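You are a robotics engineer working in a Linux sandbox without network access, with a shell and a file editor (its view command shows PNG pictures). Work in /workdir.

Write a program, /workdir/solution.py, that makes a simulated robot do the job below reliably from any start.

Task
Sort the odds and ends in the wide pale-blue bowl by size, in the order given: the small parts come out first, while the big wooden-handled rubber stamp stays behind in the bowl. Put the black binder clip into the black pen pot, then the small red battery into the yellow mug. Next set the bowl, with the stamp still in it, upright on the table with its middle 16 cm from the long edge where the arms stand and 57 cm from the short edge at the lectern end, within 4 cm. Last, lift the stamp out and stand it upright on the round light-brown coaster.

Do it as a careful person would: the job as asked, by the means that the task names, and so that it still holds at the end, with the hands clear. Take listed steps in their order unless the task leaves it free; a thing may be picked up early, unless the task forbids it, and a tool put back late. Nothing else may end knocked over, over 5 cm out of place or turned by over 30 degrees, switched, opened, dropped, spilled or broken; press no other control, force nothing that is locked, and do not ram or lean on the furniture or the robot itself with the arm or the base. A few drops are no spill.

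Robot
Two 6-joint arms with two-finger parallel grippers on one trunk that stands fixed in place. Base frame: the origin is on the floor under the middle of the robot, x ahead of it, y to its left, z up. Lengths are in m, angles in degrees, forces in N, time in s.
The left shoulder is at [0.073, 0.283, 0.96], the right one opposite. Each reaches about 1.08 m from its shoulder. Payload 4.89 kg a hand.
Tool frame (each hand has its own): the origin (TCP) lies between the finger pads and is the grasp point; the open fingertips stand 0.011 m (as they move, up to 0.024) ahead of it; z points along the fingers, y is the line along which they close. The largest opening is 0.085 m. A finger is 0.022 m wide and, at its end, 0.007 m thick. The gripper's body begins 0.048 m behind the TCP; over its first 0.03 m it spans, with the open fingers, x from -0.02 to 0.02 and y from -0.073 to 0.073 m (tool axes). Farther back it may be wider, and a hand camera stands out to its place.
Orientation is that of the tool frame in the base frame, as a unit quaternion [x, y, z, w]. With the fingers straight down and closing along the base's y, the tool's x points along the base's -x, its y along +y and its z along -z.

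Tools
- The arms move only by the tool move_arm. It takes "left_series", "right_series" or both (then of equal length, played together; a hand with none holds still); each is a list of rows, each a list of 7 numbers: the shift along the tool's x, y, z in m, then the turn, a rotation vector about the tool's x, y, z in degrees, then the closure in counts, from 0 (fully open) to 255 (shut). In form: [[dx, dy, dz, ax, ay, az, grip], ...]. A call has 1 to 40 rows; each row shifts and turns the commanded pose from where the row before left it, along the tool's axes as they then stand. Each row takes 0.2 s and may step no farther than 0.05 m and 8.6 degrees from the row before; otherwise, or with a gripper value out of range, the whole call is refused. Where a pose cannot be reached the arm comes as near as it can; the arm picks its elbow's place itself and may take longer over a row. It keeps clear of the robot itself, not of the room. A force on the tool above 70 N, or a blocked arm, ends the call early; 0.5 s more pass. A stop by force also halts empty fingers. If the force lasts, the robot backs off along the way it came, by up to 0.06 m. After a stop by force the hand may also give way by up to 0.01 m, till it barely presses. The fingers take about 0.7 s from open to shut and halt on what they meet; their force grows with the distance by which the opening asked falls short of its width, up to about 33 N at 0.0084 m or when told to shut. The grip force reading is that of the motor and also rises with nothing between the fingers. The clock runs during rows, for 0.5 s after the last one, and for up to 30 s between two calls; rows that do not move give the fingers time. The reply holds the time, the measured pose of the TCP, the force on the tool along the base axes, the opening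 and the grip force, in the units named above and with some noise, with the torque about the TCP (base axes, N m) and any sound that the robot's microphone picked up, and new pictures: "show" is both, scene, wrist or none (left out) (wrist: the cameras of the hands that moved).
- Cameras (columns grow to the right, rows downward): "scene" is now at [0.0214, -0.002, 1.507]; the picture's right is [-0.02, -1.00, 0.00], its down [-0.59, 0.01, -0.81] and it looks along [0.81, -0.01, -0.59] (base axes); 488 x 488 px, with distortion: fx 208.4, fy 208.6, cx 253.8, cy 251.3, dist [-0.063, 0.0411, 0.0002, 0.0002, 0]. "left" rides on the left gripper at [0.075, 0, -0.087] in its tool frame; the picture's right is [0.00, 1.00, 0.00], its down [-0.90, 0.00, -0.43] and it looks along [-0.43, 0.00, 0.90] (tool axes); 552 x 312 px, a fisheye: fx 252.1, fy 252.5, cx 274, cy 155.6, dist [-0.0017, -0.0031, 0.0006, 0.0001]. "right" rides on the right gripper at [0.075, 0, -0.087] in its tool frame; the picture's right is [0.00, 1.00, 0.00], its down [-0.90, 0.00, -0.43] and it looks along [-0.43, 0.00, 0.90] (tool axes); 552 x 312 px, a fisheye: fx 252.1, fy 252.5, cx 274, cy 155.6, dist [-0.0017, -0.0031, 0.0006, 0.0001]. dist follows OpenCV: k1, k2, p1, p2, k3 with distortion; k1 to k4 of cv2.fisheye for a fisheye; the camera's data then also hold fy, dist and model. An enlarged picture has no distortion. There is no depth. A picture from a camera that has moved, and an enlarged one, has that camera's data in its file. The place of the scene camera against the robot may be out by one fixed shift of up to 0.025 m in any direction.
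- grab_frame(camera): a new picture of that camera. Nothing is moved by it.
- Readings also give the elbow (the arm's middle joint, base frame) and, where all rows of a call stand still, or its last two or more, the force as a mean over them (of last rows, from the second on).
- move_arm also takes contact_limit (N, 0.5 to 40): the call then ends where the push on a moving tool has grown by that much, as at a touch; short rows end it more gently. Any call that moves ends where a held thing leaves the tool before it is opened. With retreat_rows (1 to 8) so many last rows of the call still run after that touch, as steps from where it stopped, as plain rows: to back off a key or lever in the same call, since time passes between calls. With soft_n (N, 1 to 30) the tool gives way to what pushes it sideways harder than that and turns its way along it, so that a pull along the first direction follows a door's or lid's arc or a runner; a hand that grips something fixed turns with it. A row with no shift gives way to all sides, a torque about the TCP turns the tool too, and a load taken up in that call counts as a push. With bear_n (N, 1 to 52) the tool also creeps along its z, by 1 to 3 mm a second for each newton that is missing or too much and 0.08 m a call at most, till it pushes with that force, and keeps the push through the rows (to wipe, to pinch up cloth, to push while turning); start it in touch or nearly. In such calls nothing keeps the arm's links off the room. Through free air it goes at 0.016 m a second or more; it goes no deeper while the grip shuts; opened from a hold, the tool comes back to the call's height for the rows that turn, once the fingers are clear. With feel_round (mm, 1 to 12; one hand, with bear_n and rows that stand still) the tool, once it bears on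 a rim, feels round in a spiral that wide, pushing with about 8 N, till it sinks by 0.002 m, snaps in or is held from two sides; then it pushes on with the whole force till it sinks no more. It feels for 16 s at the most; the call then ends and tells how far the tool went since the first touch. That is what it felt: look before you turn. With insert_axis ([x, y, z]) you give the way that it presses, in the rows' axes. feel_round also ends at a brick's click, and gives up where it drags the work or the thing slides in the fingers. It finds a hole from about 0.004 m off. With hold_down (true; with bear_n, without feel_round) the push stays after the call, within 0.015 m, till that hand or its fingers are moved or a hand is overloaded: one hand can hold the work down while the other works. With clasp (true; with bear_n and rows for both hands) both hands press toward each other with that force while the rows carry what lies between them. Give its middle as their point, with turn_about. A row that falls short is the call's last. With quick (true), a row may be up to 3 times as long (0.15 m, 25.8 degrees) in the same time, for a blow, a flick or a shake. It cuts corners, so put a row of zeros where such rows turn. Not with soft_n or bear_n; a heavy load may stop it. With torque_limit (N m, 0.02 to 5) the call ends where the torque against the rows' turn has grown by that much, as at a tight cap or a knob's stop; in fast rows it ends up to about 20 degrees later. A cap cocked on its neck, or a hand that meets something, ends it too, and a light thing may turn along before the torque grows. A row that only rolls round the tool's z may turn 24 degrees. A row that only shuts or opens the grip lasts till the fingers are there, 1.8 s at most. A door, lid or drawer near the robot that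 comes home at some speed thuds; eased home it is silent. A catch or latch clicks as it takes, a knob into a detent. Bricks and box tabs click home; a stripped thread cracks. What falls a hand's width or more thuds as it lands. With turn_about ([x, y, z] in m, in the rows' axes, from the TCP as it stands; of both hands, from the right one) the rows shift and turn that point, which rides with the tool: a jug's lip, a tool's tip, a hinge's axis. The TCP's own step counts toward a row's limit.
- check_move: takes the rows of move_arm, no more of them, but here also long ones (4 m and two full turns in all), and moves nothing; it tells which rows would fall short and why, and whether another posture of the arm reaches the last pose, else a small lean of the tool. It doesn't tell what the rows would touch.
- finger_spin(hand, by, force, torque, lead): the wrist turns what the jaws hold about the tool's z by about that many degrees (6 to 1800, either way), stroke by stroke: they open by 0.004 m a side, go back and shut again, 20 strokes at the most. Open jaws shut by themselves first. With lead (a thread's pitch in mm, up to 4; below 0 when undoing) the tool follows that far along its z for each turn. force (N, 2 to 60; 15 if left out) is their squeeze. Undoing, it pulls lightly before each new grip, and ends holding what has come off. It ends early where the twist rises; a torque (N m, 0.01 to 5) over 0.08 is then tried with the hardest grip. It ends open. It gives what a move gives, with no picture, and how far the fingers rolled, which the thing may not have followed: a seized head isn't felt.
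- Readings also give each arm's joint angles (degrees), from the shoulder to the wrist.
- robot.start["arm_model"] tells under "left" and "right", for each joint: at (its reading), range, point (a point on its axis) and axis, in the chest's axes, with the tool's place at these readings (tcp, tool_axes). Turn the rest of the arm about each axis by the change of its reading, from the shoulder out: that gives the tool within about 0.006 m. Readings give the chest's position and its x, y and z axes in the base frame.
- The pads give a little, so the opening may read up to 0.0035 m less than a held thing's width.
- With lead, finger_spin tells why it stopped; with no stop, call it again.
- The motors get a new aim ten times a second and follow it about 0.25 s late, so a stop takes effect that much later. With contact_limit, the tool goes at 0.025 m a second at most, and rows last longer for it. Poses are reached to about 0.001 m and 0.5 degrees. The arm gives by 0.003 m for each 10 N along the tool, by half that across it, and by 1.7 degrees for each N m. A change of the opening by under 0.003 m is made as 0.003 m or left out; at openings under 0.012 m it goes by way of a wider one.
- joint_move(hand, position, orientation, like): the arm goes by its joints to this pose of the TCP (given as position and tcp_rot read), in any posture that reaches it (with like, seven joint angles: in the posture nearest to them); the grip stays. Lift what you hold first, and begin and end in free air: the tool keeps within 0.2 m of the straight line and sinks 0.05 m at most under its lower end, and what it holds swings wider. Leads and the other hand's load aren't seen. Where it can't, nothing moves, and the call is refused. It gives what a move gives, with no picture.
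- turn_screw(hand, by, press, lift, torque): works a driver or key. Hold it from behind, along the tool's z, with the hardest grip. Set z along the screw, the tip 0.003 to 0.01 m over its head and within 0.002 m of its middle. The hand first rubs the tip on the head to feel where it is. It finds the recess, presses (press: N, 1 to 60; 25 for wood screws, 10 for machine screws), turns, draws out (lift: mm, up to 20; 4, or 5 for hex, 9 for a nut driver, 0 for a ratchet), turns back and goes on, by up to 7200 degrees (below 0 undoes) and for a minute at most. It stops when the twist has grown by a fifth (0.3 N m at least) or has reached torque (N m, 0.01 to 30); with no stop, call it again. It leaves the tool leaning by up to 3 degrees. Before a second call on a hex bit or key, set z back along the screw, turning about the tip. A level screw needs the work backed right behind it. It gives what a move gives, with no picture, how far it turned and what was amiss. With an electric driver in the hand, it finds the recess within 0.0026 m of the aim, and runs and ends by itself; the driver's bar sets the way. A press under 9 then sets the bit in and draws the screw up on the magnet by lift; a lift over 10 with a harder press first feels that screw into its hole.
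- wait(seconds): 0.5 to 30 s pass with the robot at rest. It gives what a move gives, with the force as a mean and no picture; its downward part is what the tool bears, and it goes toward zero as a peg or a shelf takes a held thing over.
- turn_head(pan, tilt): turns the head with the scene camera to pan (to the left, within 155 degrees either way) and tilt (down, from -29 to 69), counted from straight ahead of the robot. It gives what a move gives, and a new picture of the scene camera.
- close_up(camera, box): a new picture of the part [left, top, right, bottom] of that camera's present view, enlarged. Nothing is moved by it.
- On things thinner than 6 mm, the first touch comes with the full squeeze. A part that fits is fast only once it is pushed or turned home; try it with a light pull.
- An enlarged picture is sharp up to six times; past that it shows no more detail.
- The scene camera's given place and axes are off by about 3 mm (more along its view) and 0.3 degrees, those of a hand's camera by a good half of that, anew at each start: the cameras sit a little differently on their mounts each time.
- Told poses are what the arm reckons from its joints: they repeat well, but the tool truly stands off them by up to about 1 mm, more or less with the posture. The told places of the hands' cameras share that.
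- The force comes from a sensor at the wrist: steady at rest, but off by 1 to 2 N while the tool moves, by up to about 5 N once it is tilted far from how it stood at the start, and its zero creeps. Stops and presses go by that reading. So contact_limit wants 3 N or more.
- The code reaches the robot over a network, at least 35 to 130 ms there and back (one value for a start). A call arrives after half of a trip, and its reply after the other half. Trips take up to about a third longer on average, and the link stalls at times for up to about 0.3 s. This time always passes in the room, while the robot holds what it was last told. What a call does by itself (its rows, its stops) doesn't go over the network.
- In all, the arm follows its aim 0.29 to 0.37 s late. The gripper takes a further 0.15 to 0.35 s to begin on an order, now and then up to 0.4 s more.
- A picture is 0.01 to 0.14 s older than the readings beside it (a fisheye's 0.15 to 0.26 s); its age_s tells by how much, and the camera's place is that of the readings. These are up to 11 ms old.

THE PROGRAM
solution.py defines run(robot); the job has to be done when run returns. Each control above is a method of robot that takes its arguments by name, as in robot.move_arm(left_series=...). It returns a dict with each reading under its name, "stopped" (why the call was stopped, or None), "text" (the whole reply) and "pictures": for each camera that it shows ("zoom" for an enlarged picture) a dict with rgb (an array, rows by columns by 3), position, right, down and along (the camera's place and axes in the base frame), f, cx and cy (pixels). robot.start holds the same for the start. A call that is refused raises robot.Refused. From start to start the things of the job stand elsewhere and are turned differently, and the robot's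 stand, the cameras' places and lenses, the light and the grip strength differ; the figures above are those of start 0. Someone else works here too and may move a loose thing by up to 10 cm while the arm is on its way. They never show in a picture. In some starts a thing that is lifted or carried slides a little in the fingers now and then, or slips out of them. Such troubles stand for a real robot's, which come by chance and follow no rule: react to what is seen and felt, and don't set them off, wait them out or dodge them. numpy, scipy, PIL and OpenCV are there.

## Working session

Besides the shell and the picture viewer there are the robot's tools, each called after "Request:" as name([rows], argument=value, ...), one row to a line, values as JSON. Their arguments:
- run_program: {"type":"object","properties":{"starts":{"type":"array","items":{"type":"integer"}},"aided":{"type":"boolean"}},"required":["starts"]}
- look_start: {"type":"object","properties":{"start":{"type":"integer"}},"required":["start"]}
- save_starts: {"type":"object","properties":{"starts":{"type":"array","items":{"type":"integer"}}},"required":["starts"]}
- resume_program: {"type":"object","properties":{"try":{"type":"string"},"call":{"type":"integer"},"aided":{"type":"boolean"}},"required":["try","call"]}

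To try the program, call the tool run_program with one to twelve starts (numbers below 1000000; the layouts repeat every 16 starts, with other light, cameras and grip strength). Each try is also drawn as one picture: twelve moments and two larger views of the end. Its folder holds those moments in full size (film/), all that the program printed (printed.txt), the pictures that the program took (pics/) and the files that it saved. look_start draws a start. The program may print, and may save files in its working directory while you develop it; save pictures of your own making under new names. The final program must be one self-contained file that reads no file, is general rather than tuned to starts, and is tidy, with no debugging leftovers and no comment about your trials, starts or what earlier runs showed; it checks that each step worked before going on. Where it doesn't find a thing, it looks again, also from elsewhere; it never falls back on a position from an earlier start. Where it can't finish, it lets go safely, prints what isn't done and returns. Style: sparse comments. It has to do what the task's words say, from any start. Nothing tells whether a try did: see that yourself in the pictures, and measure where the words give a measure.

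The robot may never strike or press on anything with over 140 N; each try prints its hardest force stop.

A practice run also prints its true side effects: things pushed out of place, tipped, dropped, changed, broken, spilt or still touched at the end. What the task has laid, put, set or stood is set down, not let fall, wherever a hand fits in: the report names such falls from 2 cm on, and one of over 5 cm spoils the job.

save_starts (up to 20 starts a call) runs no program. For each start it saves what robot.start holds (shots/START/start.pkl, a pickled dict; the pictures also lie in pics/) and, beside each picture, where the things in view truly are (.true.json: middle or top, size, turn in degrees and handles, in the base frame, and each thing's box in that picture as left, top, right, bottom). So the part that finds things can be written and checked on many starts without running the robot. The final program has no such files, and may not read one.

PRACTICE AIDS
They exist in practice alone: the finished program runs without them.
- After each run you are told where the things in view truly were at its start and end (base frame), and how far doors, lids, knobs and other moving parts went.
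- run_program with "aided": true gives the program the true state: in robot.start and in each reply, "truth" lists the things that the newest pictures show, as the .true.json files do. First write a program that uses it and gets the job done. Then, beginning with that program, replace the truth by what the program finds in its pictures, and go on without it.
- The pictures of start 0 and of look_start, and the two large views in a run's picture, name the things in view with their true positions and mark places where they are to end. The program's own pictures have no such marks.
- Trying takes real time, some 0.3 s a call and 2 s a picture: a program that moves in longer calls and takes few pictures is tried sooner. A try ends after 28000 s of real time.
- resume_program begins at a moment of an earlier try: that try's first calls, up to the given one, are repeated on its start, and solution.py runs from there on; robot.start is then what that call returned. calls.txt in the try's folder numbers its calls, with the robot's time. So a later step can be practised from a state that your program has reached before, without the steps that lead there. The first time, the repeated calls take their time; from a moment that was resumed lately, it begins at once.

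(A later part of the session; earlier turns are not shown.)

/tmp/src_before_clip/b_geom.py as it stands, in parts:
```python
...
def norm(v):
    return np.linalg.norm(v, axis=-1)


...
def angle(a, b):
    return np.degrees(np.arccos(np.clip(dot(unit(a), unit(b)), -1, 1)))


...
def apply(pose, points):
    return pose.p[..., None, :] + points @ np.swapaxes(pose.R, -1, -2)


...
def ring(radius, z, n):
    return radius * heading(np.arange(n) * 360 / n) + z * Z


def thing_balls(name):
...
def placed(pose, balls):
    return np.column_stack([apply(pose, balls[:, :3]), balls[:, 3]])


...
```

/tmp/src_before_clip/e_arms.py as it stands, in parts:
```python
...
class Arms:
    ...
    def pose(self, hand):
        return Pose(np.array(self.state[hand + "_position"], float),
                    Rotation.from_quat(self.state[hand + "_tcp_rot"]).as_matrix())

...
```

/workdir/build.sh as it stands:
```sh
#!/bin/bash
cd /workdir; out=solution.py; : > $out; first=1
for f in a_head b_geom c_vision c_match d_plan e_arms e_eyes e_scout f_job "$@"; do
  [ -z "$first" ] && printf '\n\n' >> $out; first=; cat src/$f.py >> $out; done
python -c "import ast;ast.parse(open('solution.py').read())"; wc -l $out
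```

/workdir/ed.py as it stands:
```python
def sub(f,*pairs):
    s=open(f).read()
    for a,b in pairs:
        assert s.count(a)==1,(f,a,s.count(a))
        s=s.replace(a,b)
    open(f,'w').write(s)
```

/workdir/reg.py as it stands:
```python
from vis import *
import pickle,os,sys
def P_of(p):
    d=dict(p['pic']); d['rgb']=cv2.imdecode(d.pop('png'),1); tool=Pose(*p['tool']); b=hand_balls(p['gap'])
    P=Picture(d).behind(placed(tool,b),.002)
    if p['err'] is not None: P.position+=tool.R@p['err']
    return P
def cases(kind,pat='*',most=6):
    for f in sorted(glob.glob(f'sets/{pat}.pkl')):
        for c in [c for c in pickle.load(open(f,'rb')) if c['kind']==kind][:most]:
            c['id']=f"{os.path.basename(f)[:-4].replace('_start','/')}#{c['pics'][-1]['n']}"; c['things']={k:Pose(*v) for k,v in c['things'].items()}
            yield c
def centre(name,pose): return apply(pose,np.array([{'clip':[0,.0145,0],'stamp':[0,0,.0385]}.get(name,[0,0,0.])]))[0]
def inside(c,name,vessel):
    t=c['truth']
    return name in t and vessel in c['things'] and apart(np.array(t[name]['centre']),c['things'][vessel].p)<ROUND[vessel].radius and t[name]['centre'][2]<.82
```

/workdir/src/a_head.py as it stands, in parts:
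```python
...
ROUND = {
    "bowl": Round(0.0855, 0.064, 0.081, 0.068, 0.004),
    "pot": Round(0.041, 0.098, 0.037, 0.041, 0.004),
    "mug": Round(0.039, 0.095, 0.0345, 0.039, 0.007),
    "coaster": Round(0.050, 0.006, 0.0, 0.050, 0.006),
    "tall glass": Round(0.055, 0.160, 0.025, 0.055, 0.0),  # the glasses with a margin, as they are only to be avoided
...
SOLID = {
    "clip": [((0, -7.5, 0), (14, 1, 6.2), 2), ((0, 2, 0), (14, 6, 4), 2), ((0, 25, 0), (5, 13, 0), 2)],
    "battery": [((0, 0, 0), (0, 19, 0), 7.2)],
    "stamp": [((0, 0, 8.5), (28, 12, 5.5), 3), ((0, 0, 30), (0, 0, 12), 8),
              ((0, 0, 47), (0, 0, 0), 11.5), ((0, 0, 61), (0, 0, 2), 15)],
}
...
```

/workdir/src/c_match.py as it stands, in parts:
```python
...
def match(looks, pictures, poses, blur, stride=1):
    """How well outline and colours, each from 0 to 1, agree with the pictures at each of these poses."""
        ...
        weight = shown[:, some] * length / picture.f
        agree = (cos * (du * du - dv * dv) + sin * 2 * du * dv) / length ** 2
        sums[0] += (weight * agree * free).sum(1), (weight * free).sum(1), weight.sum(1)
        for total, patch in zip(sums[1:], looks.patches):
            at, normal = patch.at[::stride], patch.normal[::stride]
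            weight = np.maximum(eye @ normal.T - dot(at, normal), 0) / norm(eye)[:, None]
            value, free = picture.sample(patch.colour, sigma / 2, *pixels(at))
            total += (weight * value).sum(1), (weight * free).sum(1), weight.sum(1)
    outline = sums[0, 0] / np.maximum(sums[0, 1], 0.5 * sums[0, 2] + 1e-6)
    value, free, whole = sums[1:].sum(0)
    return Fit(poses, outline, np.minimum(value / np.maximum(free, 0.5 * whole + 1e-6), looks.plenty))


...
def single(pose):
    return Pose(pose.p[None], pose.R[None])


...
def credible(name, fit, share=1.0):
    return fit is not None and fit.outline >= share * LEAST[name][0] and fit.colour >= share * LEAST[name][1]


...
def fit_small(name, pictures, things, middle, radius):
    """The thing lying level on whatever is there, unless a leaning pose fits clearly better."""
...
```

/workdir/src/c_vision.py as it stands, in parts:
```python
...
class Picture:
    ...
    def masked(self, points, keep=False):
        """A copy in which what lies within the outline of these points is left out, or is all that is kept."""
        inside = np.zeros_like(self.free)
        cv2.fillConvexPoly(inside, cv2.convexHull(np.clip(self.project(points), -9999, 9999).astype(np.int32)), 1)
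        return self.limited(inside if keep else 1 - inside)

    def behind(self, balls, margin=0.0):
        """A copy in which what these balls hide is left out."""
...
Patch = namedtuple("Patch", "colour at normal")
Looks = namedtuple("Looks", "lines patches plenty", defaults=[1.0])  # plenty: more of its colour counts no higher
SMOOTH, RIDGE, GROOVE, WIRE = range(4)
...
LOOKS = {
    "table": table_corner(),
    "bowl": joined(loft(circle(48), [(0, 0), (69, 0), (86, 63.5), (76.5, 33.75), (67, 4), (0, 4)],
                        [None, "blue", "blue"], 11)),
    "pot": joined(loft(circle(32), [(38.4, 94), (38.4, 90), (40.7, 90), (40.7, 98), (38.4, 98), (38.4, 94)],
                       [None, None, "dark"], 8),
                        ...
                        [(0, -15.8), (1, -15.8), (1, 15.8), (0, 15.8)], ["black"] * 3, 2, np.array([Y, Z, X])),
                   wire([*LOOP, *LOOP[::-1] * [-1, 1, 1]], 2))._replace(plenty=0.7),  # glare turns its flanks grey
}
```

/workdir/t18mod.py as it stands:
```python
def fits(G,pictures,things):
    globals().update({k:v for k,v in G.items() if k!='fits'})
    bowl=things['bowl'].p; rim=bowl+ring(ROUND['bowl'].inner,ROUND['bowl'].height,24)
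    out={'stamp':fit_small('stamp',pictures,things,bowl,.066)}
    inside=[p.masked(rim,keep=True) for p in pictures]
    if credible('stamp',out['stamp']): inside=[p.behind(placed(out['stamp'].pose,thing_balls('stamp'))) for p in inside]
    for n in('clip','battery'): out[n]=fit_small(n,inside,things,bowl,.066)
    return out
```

View /workdir/v/m.png

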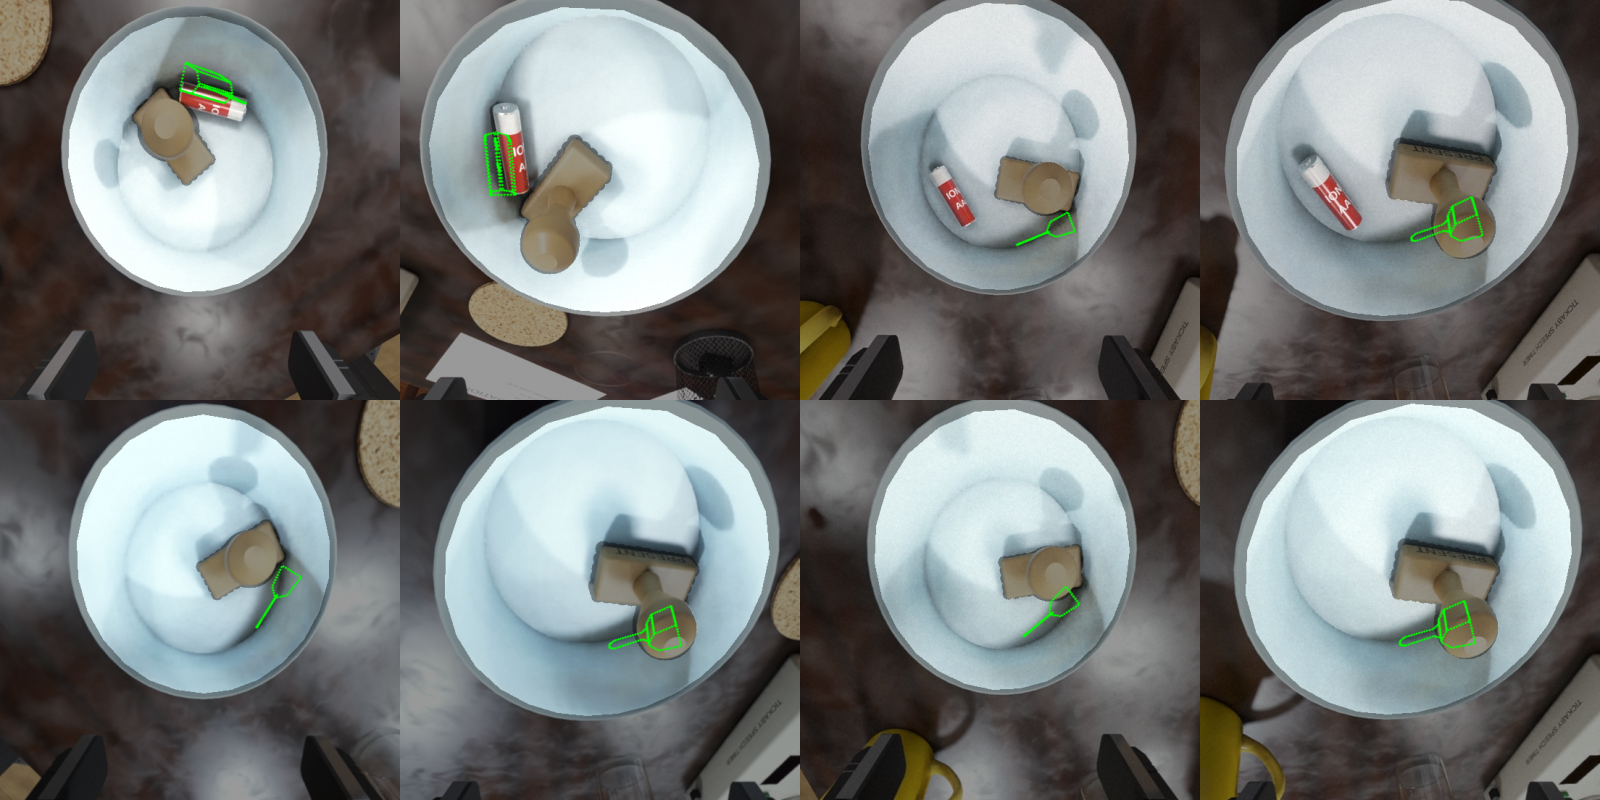

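```bash
cd /workdir; export OMP_NUM_THREADS=1; cat t18.py t18s.py; cat t13.py
```

```text
from reg import *
import t18mod
part=int(sys.argv[1]); allc=list(cases('bowl',most=4))
for c in allc[part::2]:
    Ps=[P_of(p) for p in c['pics']]; things={k:v for k,v in c['things'].items() if k not in SOLID}
    fits=t18mod.fits(globals(),Ps,things)
    for name in SOLID:
        f=fits[name]; there=inside(c,name,'bowl'); err=1e3*norm(centre(name,f.pose)-c['truth'][name]['centre']) if name in c['truth'] else -1
        print(name,int(there),c['id'],'%.2f %.2f %.1f'%(f.outline,f.colour,err),flush=True)
import numpy as np
R=[l.split() for f in('/tmp/a.txt','/tmp/b.txt') for l in open(f)]
for n in('clip','battery','stamp'):
    for t in'10':
        A=np.array([[float(x) for x in r[3:]] for r in R if r[0]==n and r[1]==t])
        if not len(A): continue
        q=[0,10,50,90,100]; print(n,t,len(A),'outline',np.percentile(A[:,0],q).round(2),'colour',np.percentile(A[:,1],q).round(2),'sum',np.percentile(A[:,0]+A[:,1],q).round(2),'err',np.percentile(A[:,2],[50,90,100]).round(1) if t=='1' else '')
# offline feasibility of fallen things at random places
from vis import *
import sys
for f in ['e_arms','e_eyes','e_scout','f_job']: exec(open(f'/workdir/src/{f}.py').read())
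def job_of(s):
    J=Job.__new__(Job); J.scout=Scout.__new__(Scout); T=J.things=J.scout.things=dict(things_of(s)); J.missed=[]; J.pushed=[]; b=T['bowl'].p.copy(); J.spare=b
    T['glass']=Pose(b+[-.14,.43,0],UPRIGHT); T['tall glass']=Pose(b+[.08,-.25,0],UPRIGHT); J.scout.table=Pose(b+[-.27,.78,0],UPRIGHT)
    T['mug']=Pose(T['mug'].p,turn(Z,s*77.))
    return J,T,b
def free(name,T,pose): 
    b=thing_balls(name); return clearance(pose,b,{k:v for k,v in T.items() if k not in(name,'coaster')})
if __name__=='__main__':
  rng=np.random.default_rng(int(sys.argv[2])); name=sys.argv[1]
  for i in range(int(sys.argv[3])):
    s=rng.integers(16); J,T,b=job_of(s); T.pop('clip')
    if name!='clip': T.pop('battery')
    if name=='stamp': T['bowl']=Pose(b+[-.11,.21,0],UPRIGHT)
    a,c=T['bowl'].p,T[TARGET[name]].p
    if name=='clip': T['battery']=things_of(s)['battery']
    while True:
        p=a+(c-a)*rng.uniform(-.1,1.1)*(len(sys.argv)<5)+np.append(rng.normal(size=2)*.05,0); p[2]=floor_under(T,p)
        if len(sys.argv)>4 and apart(p,a)>.066: continue
        Rs=resting(name); R=turn(Z,rng.uniform(0,15))@Rs[rng.integers(24 if name=='stamp' else 0,24 if name=='clip' else len(Rs))]
        pose=pick_out(lying(name,p[None],R[None]),0)
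        if 0<free(name,T,pose)<(1 if name=='stamp' else .012) and not (name!='stamp' and apart(p,c)<.04) and apart(p,T['pot'].p)>.04 and J.scout.on_top(p[None])[0]: break
    T[name]=pose; t0=time.time(); steps=[]
    for k in range(4):
        aim,g=J.plan(name,TARGET[name]); target=aim.target; d=J.way_to_free(name,g)
        if d:
            steps.append(d.name+'[%s] drag%s %.1f/%.1f lean %d by %d tw %d'%('%.1f'%g.score if g else '-','-top' if d.lift<0 else '-side',d.press.score,d.score,angle(d.press.pose.R[:,2],-Z),norm(compose(d.motion,T[d.name]).p-T[d.name].p)*1e3,np.degrees(np.arctan2(d.motion.R[1,0],d.motion.R[0,0])))); T[d.name]=compose(d.motion,T[d.name]); J.pushed+=[d.press.pose]*(d.name!='stamp'); continue
        if g is None:
            steps.append('NONE'); import pickle; pickle.dump(({k:tuple(v) for k,v in T.items()},s),open(f'/tmp/none_{name}{i}.pkl','wb')); steps.append(f'#{i}'); break
        held=compose(inverse(g.pose),T[name]); pl=plan_placing(name,g,held,T,aim)
        steps.append('%s %s w%d (%.1f) %d/%d'%(target,g.hand[0],g.width*1e3,g.score,angle(g.pose.R[:,2],-Z),angle(pl.pose.R[:,2],-Z))); T[name]=compose(pl.pose,held)
        if target==TARGET[name]: break
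    print(s,np.round(p[:2],2).tolist(),'tilt %d'%angle(R[:,2],Z),'in' if apart(p,a)<.08 else '','cl %d'%(free(name,T,pose)*1e3),' | '.join(steps),'%.0fs'%(time.time()-t0),flush=True)
```

```bash
cd /workdir; export OMP_NUM_THREADS=1; cat t18mod.py; ls sets | wc -l; timeout 560 python t18.py 0 > /tmp/a.txt & timeout 560 python t18.py 1 > /tmp/b.txt; wait; python t18s.py
```

```text
def fits(G,pictures,things):
    globals().update({k:v for k,v in G.items() if k!='fits'})
    bowl=things['bowl'].p; rim=bowl+ring(ROUND['bowl'].inner,ROUND['bowl'].height,24)
    out={'stamp':fit_small('stamp',pictures,things,bowl,.066)}
    inside=[p.masked(rim,keep=True) for p in pictures]
    if credible('stamp',out['stamp']): inside=[p.behind(placed(out['stamp'].pose,thing_balls('stamp'))) for p in inside]
    for n in('clip','battery'): out[n]=fit_small(n,inside,things,bowl,.066)
    return out
52
clip 1 95 outline [0.33 0.39 0.51 0.6  0.7 ] colour [0.69 0.7  0.7  0.7  0.7 ] sum [1.03 1.09 1.21 1.29 1.4 ] err [ 3.1  4.4 74.5]
clip 0 96 outline [0.15 0.2  0.32 0.39 0.46] colour [0.58 0.68 0.7  0.7  0.7 ] sum [0.85 0.9  1.01 1.09 1.16] err 
battery 1 140 outline [0.32 0.47 0.55 0.63 0.65] colour [0.14 0.55 0.63 0.71 0.83] sum [0.46 1.03 1.18 1.31 1.45] err [ 2.   3.2 11.5]
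battery 0 51 outline [0.34 0.38 0.47 0.52 0.59] colour [0. 0. 0. 0. 0.] sum [0.34 0.38 0.47 0.52 0.59] err 
stamp 1 191 outline [0.29 0.33 0.4  0.45 0.48] colour [0.72 0.85 0.92 0.95 0.97] sum [1.09 1.23 1.31 1.37 1.42] err [1.6 2.7 4.3]
```

```bash
cd /workdir; cat /tmp/a.txt /tmp/b.txt | grep '^clip 1' | sort -k4 | head -14; echo; cat /tmp/a.txt /tmp/b.txt | grep '^clip 1' | sort -k6 -n -r | head -5; echo;  cat /tmp/a.txt /tmp/b.txt | grep '^clip 0' | sort -k4 -r | head -14; cat /tmp/a.txt /tmp/b.txt | grep '^battery 1' | sort -k5 | head -4;  cat /tmp/a.txt /tmp/b.txt | grep '^battery 1' | sort -k6 -n -r | head -4
```

```text
clip 1 018/13#35 0.33 0.70 1.4
clip 1 018/14#56 0.33 0.70 3.6
clip 1 018/13#43 0.35 0.70 1.8
clip 1 016/11#31 0.35 0.70 3.8
clip 1 018/14#34 0.36 0.70 7.8
clip 1 018/5#18 0.37 0.70 2.4
clip 1 020/14#48 0.37 0.70 6.1
clip 1 018/14#42 0.37 0.70 7.8
clip 1 020/7#33 0.38 0.70 1.5
clip 1 014/5#17 0.39 0.70 2.5
clip 1 020/9#58 0.39 0.70 2.7
clip 1 015/8#35 0.39 0.70 6.1
clip 1 016/9#18 0.40 0.70 2.6
clip 1 020/9#20 0.40 0.70 2.6

clip 1 020/7#56 0.45 0.70 74.5
clip 1 018/13#21 0.55 0.70 8.0
clip 1 018/14#42 0.37 0.70 7.8
clip 1 018/14#34 0.36 0.70 7.8
clip 1 020/14#34 0.45 0.70 6.5

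clip 0 016/9#106 0.46 0.70 255.6
clip 0 012/29#75 0.45 0.70 360.8
clip 0 016/12#107 0.44 0.68 313.5
clip 0 012/17#80 0.43 0.58 171.7
clip 0 016/12#92 0.42 0.70 463.6
clip 0 011/4#77 0.42 0.68 231.1
clip 0 011/4#62 0.41 0.70 436.5
clip 0 014/5#65 0.40 0.70 300.6
clip 0 015/0#40 0.40 0.70 193.1
clip 0 015/7#67 0.39 0.70 442.8
clip 0 015/7#80 0.39 0.70 437.1
clip 0 013/4#62 0.39 0.70 431.2
clip 0 016/10#92 0.39 0.70 406.8
clip 0 013/29#62 0.39 0.70 351.7
battery 1 018/5#32 0.32 0.14 1.2
battery 1 016/9#54 0.52 0.43 0.9
battery 1 014/5#65 0.51 0.45 1.6
battery 1 020/9#58 0.48 0.45 1.6
battery 1 020/14#20 0.52 0.55 11.5
battery 1 018/14#20 0.60 0.56 8.5
battery 1 013/4#41 0.49 0.56 6.5
battery 1 015/8#57 0.50 0.70 6.4
```

```bash
cd /workdir; export OMP_NUM_THREADS=1; cat > t34.py <<'E'
from reg import *
part=int(sys.argv[1]); out=[]
for c in list(cases('bowl',most=5))[part::2]:
    Ps=[P_of(p) for p in c['pics']]; things={k:v for k,v in c['things'].items() if k not in SOLID}
    if 'clip' not in c['truth']: continue
    bowl=things['bowl'].p; rim=bowl+ring(ROUND['bowl'].inner,ROUND['bowl'].height,24)
    s=fit_small('stamp',Ps,things,bowl,.066); Q=[p.masked(rim,keep=True) for p in Ps]
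    if credible('stamp',s): things['stamp']=s.pose; Q=[p.behind(placed(s.pose,thing_balls('stamp')),.0015) for p in Q]
    f=fit_small('clip',Q,things,bowl,.066)
    raw=match(LOOKS['clip']._replace(plenty=1),Q,single(f.pose),.0003)
    per=[match(LOOKS['clip']._replace(plenty=1),[q],single(f.pose),.0003) for q in Q]
    deep=[]
    for q in Q:
        m=q.masked(apply(f.pose,LOOKS['clip'].patches[0].at),keep=True).free>0
        l=cv2.GaussianBlur(q.rgb,(0,0),1.2).mean(-1)
        deep.append(np.percentile(l[m],20) if m.sum()>100 else 255)
    print(int(inside(c,'clip','bowl')),c['id'],'%.2f %.2f'%(f.outline,raw.colour[0]),'per',' '.join('%.2f/%.2f'%(p.outline[0],p.colour[0]) for p in per),'deep %d'%min(deep),'tilt %d'%angle(f.pose.R[:,2],Z),'err %.1f'%(1e3*norm(centre('clip',f.pose)-c['truth']['clip']['centre'])),flush=True)
E
timeout 570 python t34.py 0 > /tmp/a.txt & timeout 570 python t34.py 1 > /tmp/b.txt; wait; cat /tmp/a.txt /tmp/b.txt > /tmp/c34.txt; grep '^1' /tmp/c34.txt | sort -k3 | head -20; echo; grep '^0' /tmp/c34.txt | sort -k3 -r | head -20; wc -l /tmp/c34.txt
```

```text
1 018/13#35 0.33 0.78 per 0.30/0.77 0.35/0.80 deep 12 tilt 89 err 1.4
1 018/14#56 0.33 0.81 per 0.32/0.75 0.34/0.87 deep 7 tilt 89 err 3.6
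1 018/14#64 0.35 0.79 per 0.37/0.71 0.33/0.85 deep 14 tilt 89 err 6.6
1 018/13#43 0.35 0.82 per 0.34/0.81 0.36/0.82 deep 10 tilt 89 err 1.7
1 016/11#31 0.36 0.81 per 0.28/0.79 0.47/0.84 deep 14 tilt 89 err 3.9
1 020/14#48 0.37 0.81 per 0.43/0.77 0.32/0.86 deep 13 tilt 89 err 6.1
1 018/14#42 0.37 0.82 per 0.46/0.77 0.29/0.86 deep 11 tilt 89 err 7.8
1 018/14#34 0.37 0.82 per 0.49/0.78 0.27/0.85 deep 11 tilt 89 err 7.8
1 020/7#33 0.38 0.80 per 0.36/0.76 0.41/0.84 deep 4 tilt 89 err 1.5
1 018/5#18 0.38 0.93 per 0.50/0.96 0.24/0.89 deep 58 tilt 7 err 2.5
1 015/8#35 0.39 0.74 per 0.50/0.65 0.28/0.83 deep 15 tilt 89 err 6.2
1 020/9#58 0.39 0.97 per 0.45/0.96 0.32/0.98 deep 38 tilt 7 err 2.7
1 020/9#20 0.40 0.93 per 0.49/0.99 0.31/0.89 deep 33 tilt 6 err 2.6
1 016/9#18 0.40 0.93 per 0.50/0.99 0.30/0.88 deep 34 tilt 7 err 2.6
1 014/5#17 0.40 0.96 per 0.53/0.98 0.24/0.92 deep 53 tilt 6 err 2.5
1 020/7#56 0.41 0.91 per 0.35/0.93 0.46/0.89 deep 9 tilt 91 err 4.9
1 018/1#76 0.42 0.76 per 0.48/1.00 0.38/0.59 deep 40 tilt 6 err 4.0
1 020/7#95 0.43 0.90 per 0.38/0.93 0.47/0.87 deep 10 tilt 92 err 4.7
1 018/1#61 0.44 0.79 per 0.54/1.00 0.35/0.64 deep 42 tilt 6 err 4.1
1 020/7#47 0.44 0.90 per 0.41/0.90 0.47/0.90 deep 11 tilt 89 err 6.3

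0 016/12#107 0.48 0.66 per 0.55/0.80 0.09/0.00 deep 62 tilt 72 err 313.9
0 016/11#94 0.46 0.65 per 0.47/0.80 0.25/0.00 deep 60 tilt 102 err 405.2
0 012/30#79 0.43 0.72 per 0.43/0.86 0.14/0.00 deep 49 tilt 74 err 168.1
0 011/4#62 0.41 0.78 per 0.47/0.92 0.09/0.17 deep 55 tilt 80 err 427.7
0 015/7#80 0.41 0.70 per 0.44/0.85 0.20/0.00 deep 53 tilt 104 err 437.1
0 016/10#92 0.41 0.70 per 0.44/0.81 0.17/0.00 deep 65 tilt 102 err 413.1
0 012/24#80 0.41 0.69 per 0.51/0.94 0.08/0.00 deep 53 tilt 75 err 142.7
0 013/29#62 0.40 0.82 per 0.44/0.96 0.03/0.16 deep 52 tilt 78 err 388.8
0 015/7#92 0.40 0.73 per 0.37/0.83 0.19/0.00 deep 56 tilt 104 err 441.2
0 012/28#64 0.40 0.70 per 0.43/0.86 0.19/0.00 deep 55 tilt 103 err 474.4
0 016/12#92 0.40 0.70 per 0.42/0.76 0.00/0.00 deep 77 tilt 79 err 464.3
0 012/19#38 0.40 0.66 per 0.43/0.76 0.21/0.00 deep 69 tilt 101 err 363.1
0 013/4#62 0.39 0.82 per 0.43/0.86 -0.00/0.10 deep 63 tilt 99 err 431.4
0 015/7#67 0.39 0.70 per 0.39/0.81 0.18/0.00 deep 56 tilt 106 err 435.8
0 013/29#77 0.38 0.73 per 0.41/0.96 0.18/0.00 deep 53 tilt 105 err 227.5
0 015/6#112 0.38 0.70 per 0.43/0.70 0.02/0.00 deep 71 tilt 106 err 452.6
0 012/26#76 0.38 0.70 per 0.41/0.82 0.11/0.00 deep 55 tilt 71 err 191.3
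0 011/11#60 0.38 0.70 per 0.38/0.81 0.18/0.00 deep 58 tilt 102 err 415.2
0 011/4#77 0.38 0.69 per 0.41/0.80 0.08/0.00 deep 58 tilt 72 err 213.4
0 012/24#65 0.37 0.70 per 0.40/0.70 0.04/0.00 deep 63 tilt 69 err 211.7
236 /tmp/c34.txt
```

```bash
cd /workdir; export OMP_NUM_THREADS=1; cat > /tmp/e.py <<'E'
from ed import sub
sub('src/c_vision.py',
 ('Looks = namedtuple("Looks", "lines patches plenty", defaults=[1.0])  # plenty: more of its colour counts no higher',
  '# For full marks, the needed share of a thing\'s outline has to be in view, and plenty of its colour has to show.\nLooks = namedtuple("Looks", "lines patches needed plenty", defaults=[0.5, 1.0])'),
 ('''._replace(plenty=0.7),  # glare turns its flanks grey''','''._replace(needed=0.8, plenty=0.7),  # shadows are black too'''))
sub('src/c_match.py',
 ('np.maximum(sums[0, 1], 0.5 * sums[0, 2] + 1e-6)','np.maximum(sums[0, 1], looks.needed * sums[0, 2] + 1e-6)'))
E
PYTHONPATH=. python /tmp/e.py
timeout 575 python t34.py 0 > /tmp/a.txt & timeout 575 python t34.py 1 > /tmp/b.txt; wait; cat /tmp/a.txt /tmp/b.txt > /tmp/c34.txt; grep '^1' /tmp/c34.txt | sort -k3 | head -16; echo; grep '^0' /tmp/c34.txt | sort -k3 -r | head -8; grep '^1' /tmp/c34.txt | sort -k13 -n -r| head -4; wc -l /tmp/c34.txt
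```

```text
1 018/13#35 0.33 0.78 per 0.30/0.77 0.35/0.80 deep 11 tilt 89 err 1.4
1 018/14#56 0.33 0.81 per 0.32/0.75 0.34/0.87 deep 7 tilt 89 err 3.6
1 018/14#64 0.35 0.79 per 0.37/0.71 0.33/0.85 deep 14 tilt 89 err 6.6
1 018/13#43 0.35 0.82 per 0.34/0.81 0.36/0.82 deep 11 tilt 89 err 1.7
1 016/11#31 0.36 0.81 per 0.28/0.79 0.41/0.84 deep 14 tilt 89 err 3.8
1 020/14#48 0.37 0.81 per 0.43/0.77 0.32/0.86 deep 13 tilt 89 err 6.1
1 018/14#42 0.37 0.82 per 0.46/0.77 0.29/0.86 deep 11 tilt 89 err 7.8
1 018/14#34 0.37 0.82 per 0.48/0.78 0.27/0.86 deep 11 tilt 89 err 7.9
1 020/7#33 0.38 0.80 per 0.36/0.76 0.41/0.84 deep 4 tilt 89 err 1.5
1 018/5#18 0.38 0.93 per 0.50/0.96 0.24/0.89 deep 58 tilt 7 err 2.5
1 015/8#35 0.39 0.74 per 0.50/0.65 0.29/0.82 deep 15 tilt 89 err 6.1
1 020/9#58 0.39 0.97 per 0.44/0.96 0.33/0.98 deep 38 tilt 7 err 2.8
1 020/9#20 0.40 0.93 per 0.49/0.99 0.31/0.89 deep 33 tilt 6 err 2.6
1 016/9#18 0.40 0.93 per 0.50/0.99 0.30/0.88 deep 34 tilt 7 err 2.6
1 014/5#17 0.40 0.96 per 0.53/0.98 0.24/0.92 deep 53 tilt 6 err 2.5
1 020/7#56 0.41 0.91 per 0.37/0.93 0.44/0.89 deep 9 tilt 92 err 4.7

0 012/23#75 0.42 0.78 per 0.38/0.79 0.47/0.77 deep 54 tilt 73 err 409.9
0 012/29#75 0.37 0.70 per 0.49/0.83 0.26/0.60 deep 52 tilt 73 err 358.8
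0 012/26#60 0.37 0.65 per 0.37/0.70 0.35/0.60 deep 65 tilt 73 err 376.5
0 014/2#77 0.35 0.71 per 0.45/0.71 0.28/0.71 deep 59 tilt 78 err 205.0
0 015/7#80 0.35 0.70 per 0.40/0.74 0.29/0.66 deep 69 tilt 105 err 448.8
0 012/18#63 0.35 0.62 per 0.40/0.77 0.29/0.51 deep 64 tilt 73 err 213.2
0 015/0#175 0.34 0.66 per 0.41/0.80 0.27/0.56 deep 56 tilt 73 err 175.6
0 012/30#64 0.34 0.61 per 0.43/0.77 0.25/0.50 deep 64 tilt 73 err 389.4
1 018/13#21 0.57 0.94 per 0.53/0.98 0.62/0.89 deep 48 tilt 9 err 8.8
1 018/14#34 0.37 0.82 per 0.48/0.78 0.27/0.86 deep 11 tilt 89 err 7.9
1 018/14#42 0.37 0.82 per 0.46/0.77 0.29/0.86 deep 11 tilt 89 err 7.8
1 018/14#64 0.35 0.79 per 0.37/0.71 0.33/0.85 deep 14 tilt 89 err 6.6
236 /tmp/c34.txt
```

```bash
cd /workdir; export OMP_NUM_THREADS=1; timeout 560 python t13.py clip 1 20 in > /tmp/a.txt & timeout 560 python t13.py battery 1 20 in > /tmp/b.txt; wait; cut -c1-330 /tmp/a.txt; echo; cut -c1-330 /tmp/b.txt
```

```text
7 [0.76, 0.09] tilt 6 in cl 1 clip[-6.4] drag-side 4.3/6.1 lean 9 by 14 tw 0 | pot l w14 (-3.1) 8/7 23s
4 [0.81, 0.09] tilt 7 in cl 5 battery[-3.8] drag-top -0.2/-0.1 lean 12 by 15 tw 0 | pot l w14 (-0.1) 3/15 27s
14 [0.81, -0.02] tilt 7 in cl 2 clip[-] drag-side 0.3/-0.1 lean 9 by 29 tw -19 | pot l w32 (-2.2) 12/23 19s
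10 [0.77, 0.04] tilt 6 in cl 1 clip[-] drag-side 4.1/1.8 lean 16 by 30 tw 40 | pot l w32 (-6.2) 8/23 19s
10 [0.78, 0.08] tilt 7 in cl 4 clip[-3.2] drag-side 6.9/8.5 lean 0 by 14 tw 0 | clip[0.1] drag-side 6.7/2.0 lean 7 by 14 tw 0 | pot l w32 (2.2) 11/15 23s
8 [0.87, 0.14] tilt 7 in cl 4 pot l w14 (-6.7) 8/0 8s
5 [0.72, 0.1] tilt 6 in cl 0 clip[-1.5] drag-side 6.8/7.2 lean 4 by 14 tw 19 | pot l w14 (1.0) 5/15 20s
15 [0.76, 0.07] tilt 7 in cl -4 clip[-] drag-side 6.8/4.6 lean 9 by 44 tw -40 | battery[-6.5] drag-top -0.2/-1.6 lean 12 by 15 tw 0 | battery[-2.1] drag-top 6.4/6.7 lean 16 by 15 tw 0 | pot l w14 (1.4) 5/15 37s
12 [0.77, 0.05] tilt 7 in cl 0 clip[-] drag-side 2.0/6.8 lean 7 by 15 tw 0 | pot l w32 (-0.6) 11/15 25s
12 [0.78, 0.08] tilt 6 in cl 5 pot l w14 (0.6) 16/7 8s
12 [0.8, 0.1] tilt 7 in cl 0 pot l w14 (-3.5) 11/7 11s
13 [0.76, 0.07] tilt 7 in cl 3 pot l w32 (-1.5) 11/0 11s
1 [0.82, 0.01] tilt 6 in cl 1 pot l w32 (0.3) 12/15 5s
3 [0.75, 0.14] tilt 7 in cl 3 clip[-2.5] drag-side 6.0/8.5 lean 16 by 15 tw 0 | pot l w14 (-1.3) 8/7 21s
1 [0.81, 0.02] tilt 6 in cl 2 pot l w32 (2.6) 7/7 2s
8 [0.85, 0.13] tilt 7 in cl 7 clip[-6.1] drag-side 5.4/11.1 lean 7 by 29 tw 0 | pot l w32 (3.7) 11/7 9s
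6 [0.83, 0.08] tilt 6 in cl 6 clip[-3.5] drag-side 6.9/4.5 lean 0 by 30 tw -40 | battery[-2.1] drag-top -0.2/-1.9 lean 12 by 15 tw 0 | pot l w14 (0.9) 5/7 27s
10 [0.76, 0.03] tilt 6 in cl 0 clip[-4.1] drag-side 7.0/6.2 lean 0 by 15 tw 19 | pot l w14 (-2.4) 12/7 20s
14 [0.81, 0.02] tilt 6 in cl 0 pot l w32 (5.4) 7/0 2s
8 [0.84, 0.13] tilt 6 in cl 8 clip[-0.5] drag-side 6.9/4.4 lean 0 by 15 tw -19 | battery[-2.4] drag-top -0.1/-1.3 lean 12 by 15 tw 0 | pot l w14 (2.1) 8/0 22s

7 [0.78, 0.13] tilt 0 in cl 9 mug l w14 (6.0) 11/0 2s
6 [0.8, 0.05] tilt 0 in cl 3 battery[-3.9] drag-top 4.7/10.0 lean 12 by 29 tw 0 | mug r w14 (3.3) 11/0 16s
12 [0.77, 0.05] tilt 0 in cl 5 mug r w14 (6.8) 0/0 2s
0 [0.81, -0.03] tilt 0 in cl 0 battery[-2.3] drag-top 6.4/15.1 lean 9 by 30 tw 0 | mug r w14 (6.8) 0/0 18s
15 [0.81, 0.0] tilt 0 in cl 5 battery[-2.2] drag-top 6.3/7.2 lean 18 by 29 tw 0 | mug r w14 (4.8) 15/0 18s
6 [0.86, 0.08] tilt 0 in cl 17 stamp[-1.6] drag-side 7.0/13.8 lean 25 by 15 tw 19 | mug r w14 (5.4) 16/7 13s
4 [0.79, 0.02] tilt 0 in cl 7 mug r w14 (5.1) 12/7 2s
11 [0.79, 0.03] tilt 0 in cl 2 mug r w14 (2.5) 11/15 2s
6 [0.83, 0.04] tilt 0 in cl 2 mug r w14 (4.6) 0/23 2s
1 [0.8, -0.02] tilt 0 in cl 0 battery[-4.4] drag-top 4.6/9.3 lean 9 by 44 tw 0 | mug r w14 (5.0) 5/7 17s
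13 [0.79, 0.02] tilt 0 in cl 15 stamp[-3.4] drag-side 7.0/17.3 lean 0 by 29 tw -19 | mug r w14 (6.3) 5/0 11s
5 [0.75, 0.12] tilt 0 in cl 3 mug l w14 (6.2) 3/7 2s
2 [0.81, 0.08] tilt 0 in cl 11 mug r w14 (4.5) 8/23 1s
4 [0.79, 0.04] tilt 0 in cl 14 stamp[-0.9] drag-side 7.0/13.8 lean 0 by 29 tw -40 | mug r w14 (6.7) 0/0 11s
13 [0.79, 0.02] tilt 0 in cl 7 stamp[-2.6] drag-side 7.0/15.4 lean 0 by 30 tw 0 | mug r w14 (6.5) 3/0 13s
8 [0.83, 0.1] tilt 0 in cl 7 mug r w14 (2.5) 8/7 1s
5 [0.74, 0.1] tilt 0 in cl 6 mug l w14 (1.9) 11/15 2s
11 [0.78, 0.1] tilt 0 in cl 1 battery[-] drag-top 5.9/17.4 lean 26 by 14 tw 0 | mug l w14 (5.5) 11/0 17s
1 [0.82, -0.02] tilt 0 in cl 7 mug r w14 (6.8) 0/0 1s
3 [0.72, 0.07] tilt 0 in cl 5 mug l w14 (1.5) 14/0 2s
```

```bash
cd /workdir; cp solution.py /tmp/solution_safe.py; ./build.sh dev_log dev_drop; cat sm.py
```

```text
1766 solution.py
import sys,glob,re
for d in sorted(glob.glob(f'runs/{sys.argv[1]}*'),key=lambda d:int(d.split('start')[1])):
    print('==',d)
    pat=sys.argv[2] if len(sys.argv)>2 else r'!!|NONE|FALSE|stopped|^end|calibrated|~ \d'
    for l in open(d+'/out.txt'):
        if re.search(pat,l): print('  ',l.strip()[:170])
```

Request:
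run_program(starts=[1,2,4,7,9,14], aided=true)

```text
start 1: the program ran to its end; ended at 454 s after 149 calls; force stops 0; side effects: none; picture: runs/022_start1/film.png
truly, at the start (base frame, m): binder clip middle [0.85, 0.038, 0.762], turned -1.0 degrees; pen pot middle [0.936, 0.223, 0.799], turned -140.0 degrees; rechargeable cell middle [0.841, -0.016, 0.761], turned 0.0 degrees; mug middle [0.777, -0.301, 0.797], turned -142.0 degrees; rinsing bowl middle [0.85, 0.0, 0.783], turned 0.0 degrees; meeting table top [0.94, -0.243, 0.75], turned 0.0 degrees; rubber stamp middle [0.881, -0.005, 0.792], turned 0.0 degrees; coaster middle [1.032, 0.036, 0.753], turned 173.0 degrees; water glass middle [0.71, 0.43, 0.81], turned 0.0 degrees
truly, at the end (base frame, m): binder clip middle [0.809, -0.046, 0.756], turned -146.0 degrees; pen pot middle [0.936, 0.223, 0.799], turned -140.0 degrees; rechargeable cell middle [0.838, -0.039, 0.761], turned 16.0 degrees; mug middle [0.777, -0.301, 0.797], turned -142.0 degrees; rinsing bowl middle [0.843, -0.021, 0.783], turned 5.0 degrees; meeting table top [0.94, -0.243, 0.75], turned 0.0 degrees; rubber stamp middle [0.876, -0.021, 0.792], turned 0.0 degrees; coaster middle [1.032, 0.036, 0.753], turned 173.0 degrees; water glass middle [0.71, 0.43, 0.81], turned 0.0 degrees
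truly, parts that move: phone stopwatch key slides from 0 (shut) to 1 (open) mm: -0 at the start, -0 to -0 on the way, -0 at the end; speech length dial turns from 0 (shut) to 180 (open) degrees: 0 at the start, 0 to 0 on the way, 0 at the end; timer power switch slides from 0 (shut) to 12 (open) mm: 0 at the start, 0 to 0 on the way, 0 at the end; start and stop key slides from 0 (shut) to 2 (open) mm: -0 at the start, -0 to -0 on the way, -0 at the end
Stopped: the clip could not be moved.
Not done: the binder clip is not in the pen pot; the battery is not in the mug; the bowl is not in its place; the stamp does not stand on the coaster.

start 2: the program ran to its end; ended at 344 s after 127 calls; force stops 0; side effects: none; picture: runs/022_start2/film.png
truly, at the start (base frame, m): binder clip middle [0.8, 0.088, 0.762], turned -1.0 degrees; pen pot middle [0.968, 0.235, 0.799], turned -48.0 degrees; rechargeable cell middle [0.791, 0.034, 0.761], turned 0.0 degrees; mug middle [0.644, -0.323, 0.797], turned -44.0 degrees; rinsing bowl middle [0.8, 0.05, 0.783], turned 0.0 degrees; meeting table top [0.89, -0.192, 0.75], turned 0.0 degrees; rubber stamp middle [0.831, 0.045, 0.792], turned 0.0 degrees; coaster middle [0.97, 0.101, 0.753], turned 71.0 degrees; water glass middle [0.66, 0.48, 0.81], turned 0.0 degrees
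truly, at the end (base frame, m): binder clip middle [0.964, 0.242, 0.779], turned -41.0 degrees; pen pot middle [0.968, 0.235, 0.799], turned -48.0 degrees; rechargeable cell middle [0.634, -0.316, 0.764], turned -128.0 degrees; mug middle [0.644, -0.323, 0.797], turned -44.0 degrees; rinsing bowl middle [0.799, 0.054, 0.783], turned -1.0 degrees; meeting table top [0.89, -0.192, 0.75], turned 0.0 degrees; rubber stamp middle [0.828, 0.06, 0.792], turned -42.0 degrees; coaster middle [0.97, 0.101, 0.753], turned 71.0 degrees; water glass middle [0.66, 0.48, 0.81], turned 0.0 degrees; agenda middle [0.66, 0.632, 0.75], its own corners [[0.562, 0.549, 0.751], [0.771, 0.567, 0.75], [0.758, 0.715, 0.75], [0.549, 0.697, 0.75]], 100% lying open
truly, parts that move: phone stopwatch key slides from 0 (shut) to 1 (open) mm: -0 at the start, -0 to -0 on the way, -0 at the end; speech length dial turns from 0 (shut) to 180 (open) degrees: 0 at the start, 0 to 0 on the way, 0 at the end; start and stop key slides from 0 (shut) to 2 (open) mm: -0 at the start, -0 to -0 on the way, -0 at the end; reset key slides from 0 (shut) to 2 (open) mm: -0 at the start, -0 to -0 on the way, -0 at the end; timer power switch slides from 0 (shut) to 12 (open) mm: 0 at the start, 0 to 0 on the way, 0 at the end
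Not done: the bowl is not in its place; the stamp does not stand on the coaster.

start 4: the program ran to its end; ended at 488 s after 185 calls; force stops 0; side effects: none; picture: runs/022_start4/film.png
truly, at the start (base frame, m): binder clip middle [0.8, 0.088, 0.762], turned -1.0 degrees; pen pot middle [0.857, 0.442, 0.799], turned -100.0 degrees; rechargeable cell middle [0.791, 0.034, 0.761], turned 0.0 degrees; mug middle [0.643, -0.114, 0.797], turned -145.0 degrees; rinsing bowl middle [0.8, 0.05, 0.783], turned 0.0 degrees; meeting table top [0.89, -0.192, 0.75], turned 0.0 degrees; rubber stamp middle [0.831, 0.045, 0.792], turned 0.0 degrees; coaster middle [0.99, 0.055, 0.753], turned 0.0 degrees; water glass middle [0.66, 0.48, 0.81], turned 0.0 degrees
truly, at the end (base frame, m): binder clip middle [0.866, 0.434, 0.779], turned -37.0 degrees; pen pot middle [0.857, 0.442, 0.799], turned -100.0 degrees; rechargeable cell middle [0.659, -0.106, 0.764], turned -11.0 degrees; mug middle [0.643, -0.114, 0.797], turned -145.0 degrees; rinsing bowl middle [0.796, 0.069, 0.783], turned -2.0 degrees; meeting table top [0.89, -0.192, 0.75], turned 0.0 degrees; rubber stamp middle [0.827, 0.063, 0.792], turned -2.0 degrees; coaster middle [0.99, 0.055, 0.753], turned 0.0 degrees; water glass middle [0.66, 0.48, 0.81], turned 0.0 degrees; agenda middle [0.66, 0.632, 0.75], its own corners [[0.562, 0.549, 0.751], [0.771, 0.567, 0.75], [0.758, 0.715, 0.75], [0.549, 0.697, 0.75]], 100% lying open
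truly, parts that move: phone stopwatch key slides from 0 (shut) to 1 (open) mm: -0 at the start, -0 to -0 on the way, -0 at the end; speech length dial turns from 0 (shut) to 180 (open) degrees: 0 at the start, 0 to 0 on the way, 0 at the end; start and stop key slides from 0 (shut) to 2 (open) mm: -0 at the start, -0 to -0 on the way, -0 at the end; reset key slides from 0 (shut) to 2 (open) mm: -0 at the start, -0 to -0 on the way, -0 at the end; timer power switch slides from 0 (shut) to 12 (open) mm: 0 at the start, 0 to 0 on the way, 0 at the end
Not done: the bowl is not in its place; the stamp does not stand on the coaster.

start 7: the program ran to its end; ended at 303 s after 127 calls; force stops 0; side effects: none; picture: runs/022_start7/film.png
truly, at the start (base frame, m): binder clip middle [0.8, 0.138, 0.762], turned -1.0 degrees; pen pot middle [0.82, 0.5, 0.799], turned -177.0 degrees; rechargeable cell middle [0.791, 0.084, 0.761], turned 0.0 degrees; mug middle [0.646, -0.073, 0.797], turned 50.0 degrees; rinsing bowl middle [0.8, 0.1, 0.783], turned 0.0 degrees; meeting table top [0.89, -0.143, 0.75], turned 0.0 degrees; rubber stamp middle [0.831, 0.095, 0.792], turned 0.0 degrees; coaster middle [0.991, 0.202, 0.753], turned -88.0 degrees; water glass middle [0.66, 0.53, 0.81], turned 0.0 degrees; tall glass middle [0.88, -0.15, 0.825], turned 0.0 degrees
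truly, at the end (base frame, m): binder clip middle [0.817, 0.518, 0.779], turned 137.0 degrees; pen pot middle [0.82, 0.5, 0.799], turned -177.0 degrees; rechargeable cell middle [0.636, -0.088, 0.764], turned -51.0 degrees; mug middle [0.646, -0.073, 0.797], turned 50.0 degrees; rinsing bowl middle [0.8, 0.101, 0.783], turned 0.0 degrees; meeting table top [0.89, -0.143, 0.75], turned 0.0 degrees; rubber stamp middle [0.825, 0.125, 0.792], turned -40.0 degrees; coaster middle [0.991, 0.202, 0.753], turned -88.0 degrees; water glass middle [0.66, 0.53, 0.81], turned 0.0 degrees
truly, parts that move: bell plunger slides from 0 (shut) to 6 (open) mm: -0 at the start, -0 to -0 on the way, -0 at the end; phone stopwatch key slides from 0 (shut) to 1 (open) mm: -0 at the start, -0 to -0 on the way, -0 at the end; speech length dial turns from 0 (shut) to 180 (open) degrees: 0 at the start, 0 to 0 on the way, 0 at the end; start and stop key slides from 0 (shut) to 2 (open) mm: -0 at the start, -0 to -0 on the way, -0 at the end; timer power switch slides from 0 (shut) to 12 (open) mm: 0 at the start, 0 to 0 on the way, 0 at the end
Not done: the bowl is not in its place; the stamp does not stand on the coaster.

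start 9: the program ran to its end; ended at 428 s after 140 calls; force stops 0; side effects: none; picture: runs/022_start9/film.png
truly, at the start (base frame, m): binder clip middle [0.85, 0.038, 0.762], turned -1.0 degrees; pen pot middle [0.952, 0.395, 0.799], turned -69.0 degrees; rechargeable cell middle [0.841, -0.016, 0.761], turned 0.0 degrees; mug middle [0.745, -0.168, 0.797], turned 115.0 degrees; rinsing bowl middle [0.85, 0.0, 0.783], turned 0.0 degrees; meeting table top [0.94, -0.243, 0.75], turned 0.0 degrees; rubber stamp middle [0.881, -0.005, 0.792], turned 0.0 degrees; coaster middle [0.94, 0.157, 0.753], turned 8.0 degrees; water glass middle [0.71, 0.43, 0.81], turned 0.0 degrees; agenda middle [0.71, 0.582, 0.75], its own corners [[0.612, 0.499, 0.751], [0.821, 0.517, 0.75], [0.808, 0.665, 0.75], [0.599, 0.647, 0.75]], 100% lying open; sugar sachet middle [0.865, 0.525, 0.752], turned -35.0 degrees; marker cap middle [0.754, 0.683, 0.76], turned -79.0 degrees; mobile phone middle [0.655, 0.708, 0.755], turned 3.0 degrees; phone stopwatch key middle [0.716, 0.711, 0.761], slid to -0.0 (shut 0.0, open 0.001); felt marker middle [0.811, 0.693, 0.758], turned -79.0 degrees
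truly, at the end (base frame, m): binder clip middle [0.826, 0.038, 0.762], turned 116.0 degrees; pen pot middle [0.952, 0.395, 0.799], turned -69.0 degrees; rechargeable cell middle [0.816, -0.015, 0.761], turned -4.0 degrees; mug middle [0.745, -0.168, 0.797], turned 115.0 degrees; rinsing bowl middle [0.829, 0.005, 0.783], turned -2.0 degrees; meeting table top [0.94, -0.243, 0.75], turned 0.0 degrees; rubber stamp middle [0.86, -0.002, 0.792], turned -2.0 degrees; coaster middle [0.94, 0.157, 0.753], turned 8.0 degrees; water glass middle [0.71, 0.43, 0.81], turned 0.0 degrees
truly, parts that move: phone stopwatch key slides from 0 (shut) to 1 (open) mm: -0 at the start, -0 to -0 on the way, -0 at the end; speech length dial turns from 0 (shut) to 180 (open) degrees: 0 at the start, 0 to 0 on the way, 0 at the end; timer power switch slides from 0 (shut) to 12 (open) mm: 0 at the start, 0 to 0 on the way, 0 at the end; start and stop key slides from 0 (shut) to 2 (open) mm: -0 at the start, -0 to -0 on the way, -0 at the end; reset key slides from 0 (shut) to 2 (open) mm: -0 at the start, -0 to -0 on the way, -0 at the end
Stopped: the clip could not be moved.
Not done: the binder clip is not in the pen pot; the battery is not in the mug; the bowl is not in its place; the stamp does not stand on the coaster.

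start 14: the program ran to its end; ended at 438 s after 167 calls; force stops 0; side effects: none; picture: runs/022_start14/film.png
truly, at the start (base frame, m): binder clip middle [0.85, 0.038, 0.762], turned -1.0 degrees; pen pot middle [0.822, 0.39, 0.799], turned 33.0 degrees; rechargeable cell middle [0.841, -0.016, 0.761], turned 0.0 degrees; mug middle [0.756, -0.377, 0.797], turned 97.0 degrees; rinsing bowl middle [0.85, 0.0, 0.783], turned 0.0 degrees; meeting table top [0.94, -0.243, 0.75], turned 0.0 degrees; rubber stamp middle [0.881, -0.005, 0.792], turned 0.0 degrees; coaster middle [0.982, 0.171, 0.753], turned -40.0 degrees; water glass middle [0.71, 0.43, 0.81], turned 0.0 degrees; tall glass middle [0.93, -0.25, 0.825], turned 0.0 degrees; agenda middle [0.71, 0.582, 0.75], its own corners [[0.612, 0.499, 0.751], [0.821, 0.517, 0.75], [0.808, 0.665, 0.75], [0.599, 0.647, 0.75]], 100% lying open
truly, at the end (base frame, m): binder clip middle [0.826, 0.385, 0.779], turned 51.0 degrees; pen pot middle [0.822, 0.39, 0.799], turned 33.0 degrees; rechargeable cell middle [0.841, -0.015, 0.761], turned 0.0 degrees; mug middle [0.756, -0.377, 0.797], turned 97.0 degrees; rinsing bowl middle [0.85, 0.0, 0.783], turned 0.0 degrees; meeting table top [0.94, -0.243, 0.75], turned 0.0 degrees; rubber stamp middle [0.881, -0.006, 0.792], turned 1.0 degrees; coaster middle [0.982, 0.171, 0.753], turned -40.0 degrees; water glass middle [0.71, 0.43, 0.81], turned 0.0 degrees
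truly, parts that move: phone stopwatch key slides from 0 (shut) to 1 (open) mm: -0 at the start, -0 to -0 on the way, -0 at the end; speech length dial turns from 0 (shut) to 180 (open) degrees: 0 at the start, 0 to 0 on the way, 0 at the end; timer power switch slides from 0 (shut) to 12 (open) mm: 0 at the start, 0 to 0 on the way, 0 at the end; start and stop key slides from 0 (shut) to 2 (open) mm: -0 at the start, -0 to -0 on the way, -0 at the end; reset key slides from 0 (shut) to 2 (open) mm: -0 at the start, -0 to -0 on the way, -0 at the end; orange microphone switch slides from 0 (shut) to 10 (open) mm: -0 at the start, -0 to -0 on the way, -0 at the end; bell plunger slides from 0 (shut) to 6 (open) mm: -0 at the start, -0 to -0 on the way, -0 at the end
Stopped: the bowl is not to be seen.
Not done: the battery is not in the mug; the bowl is not in its place; the stamp does not stand on the coaster.
```

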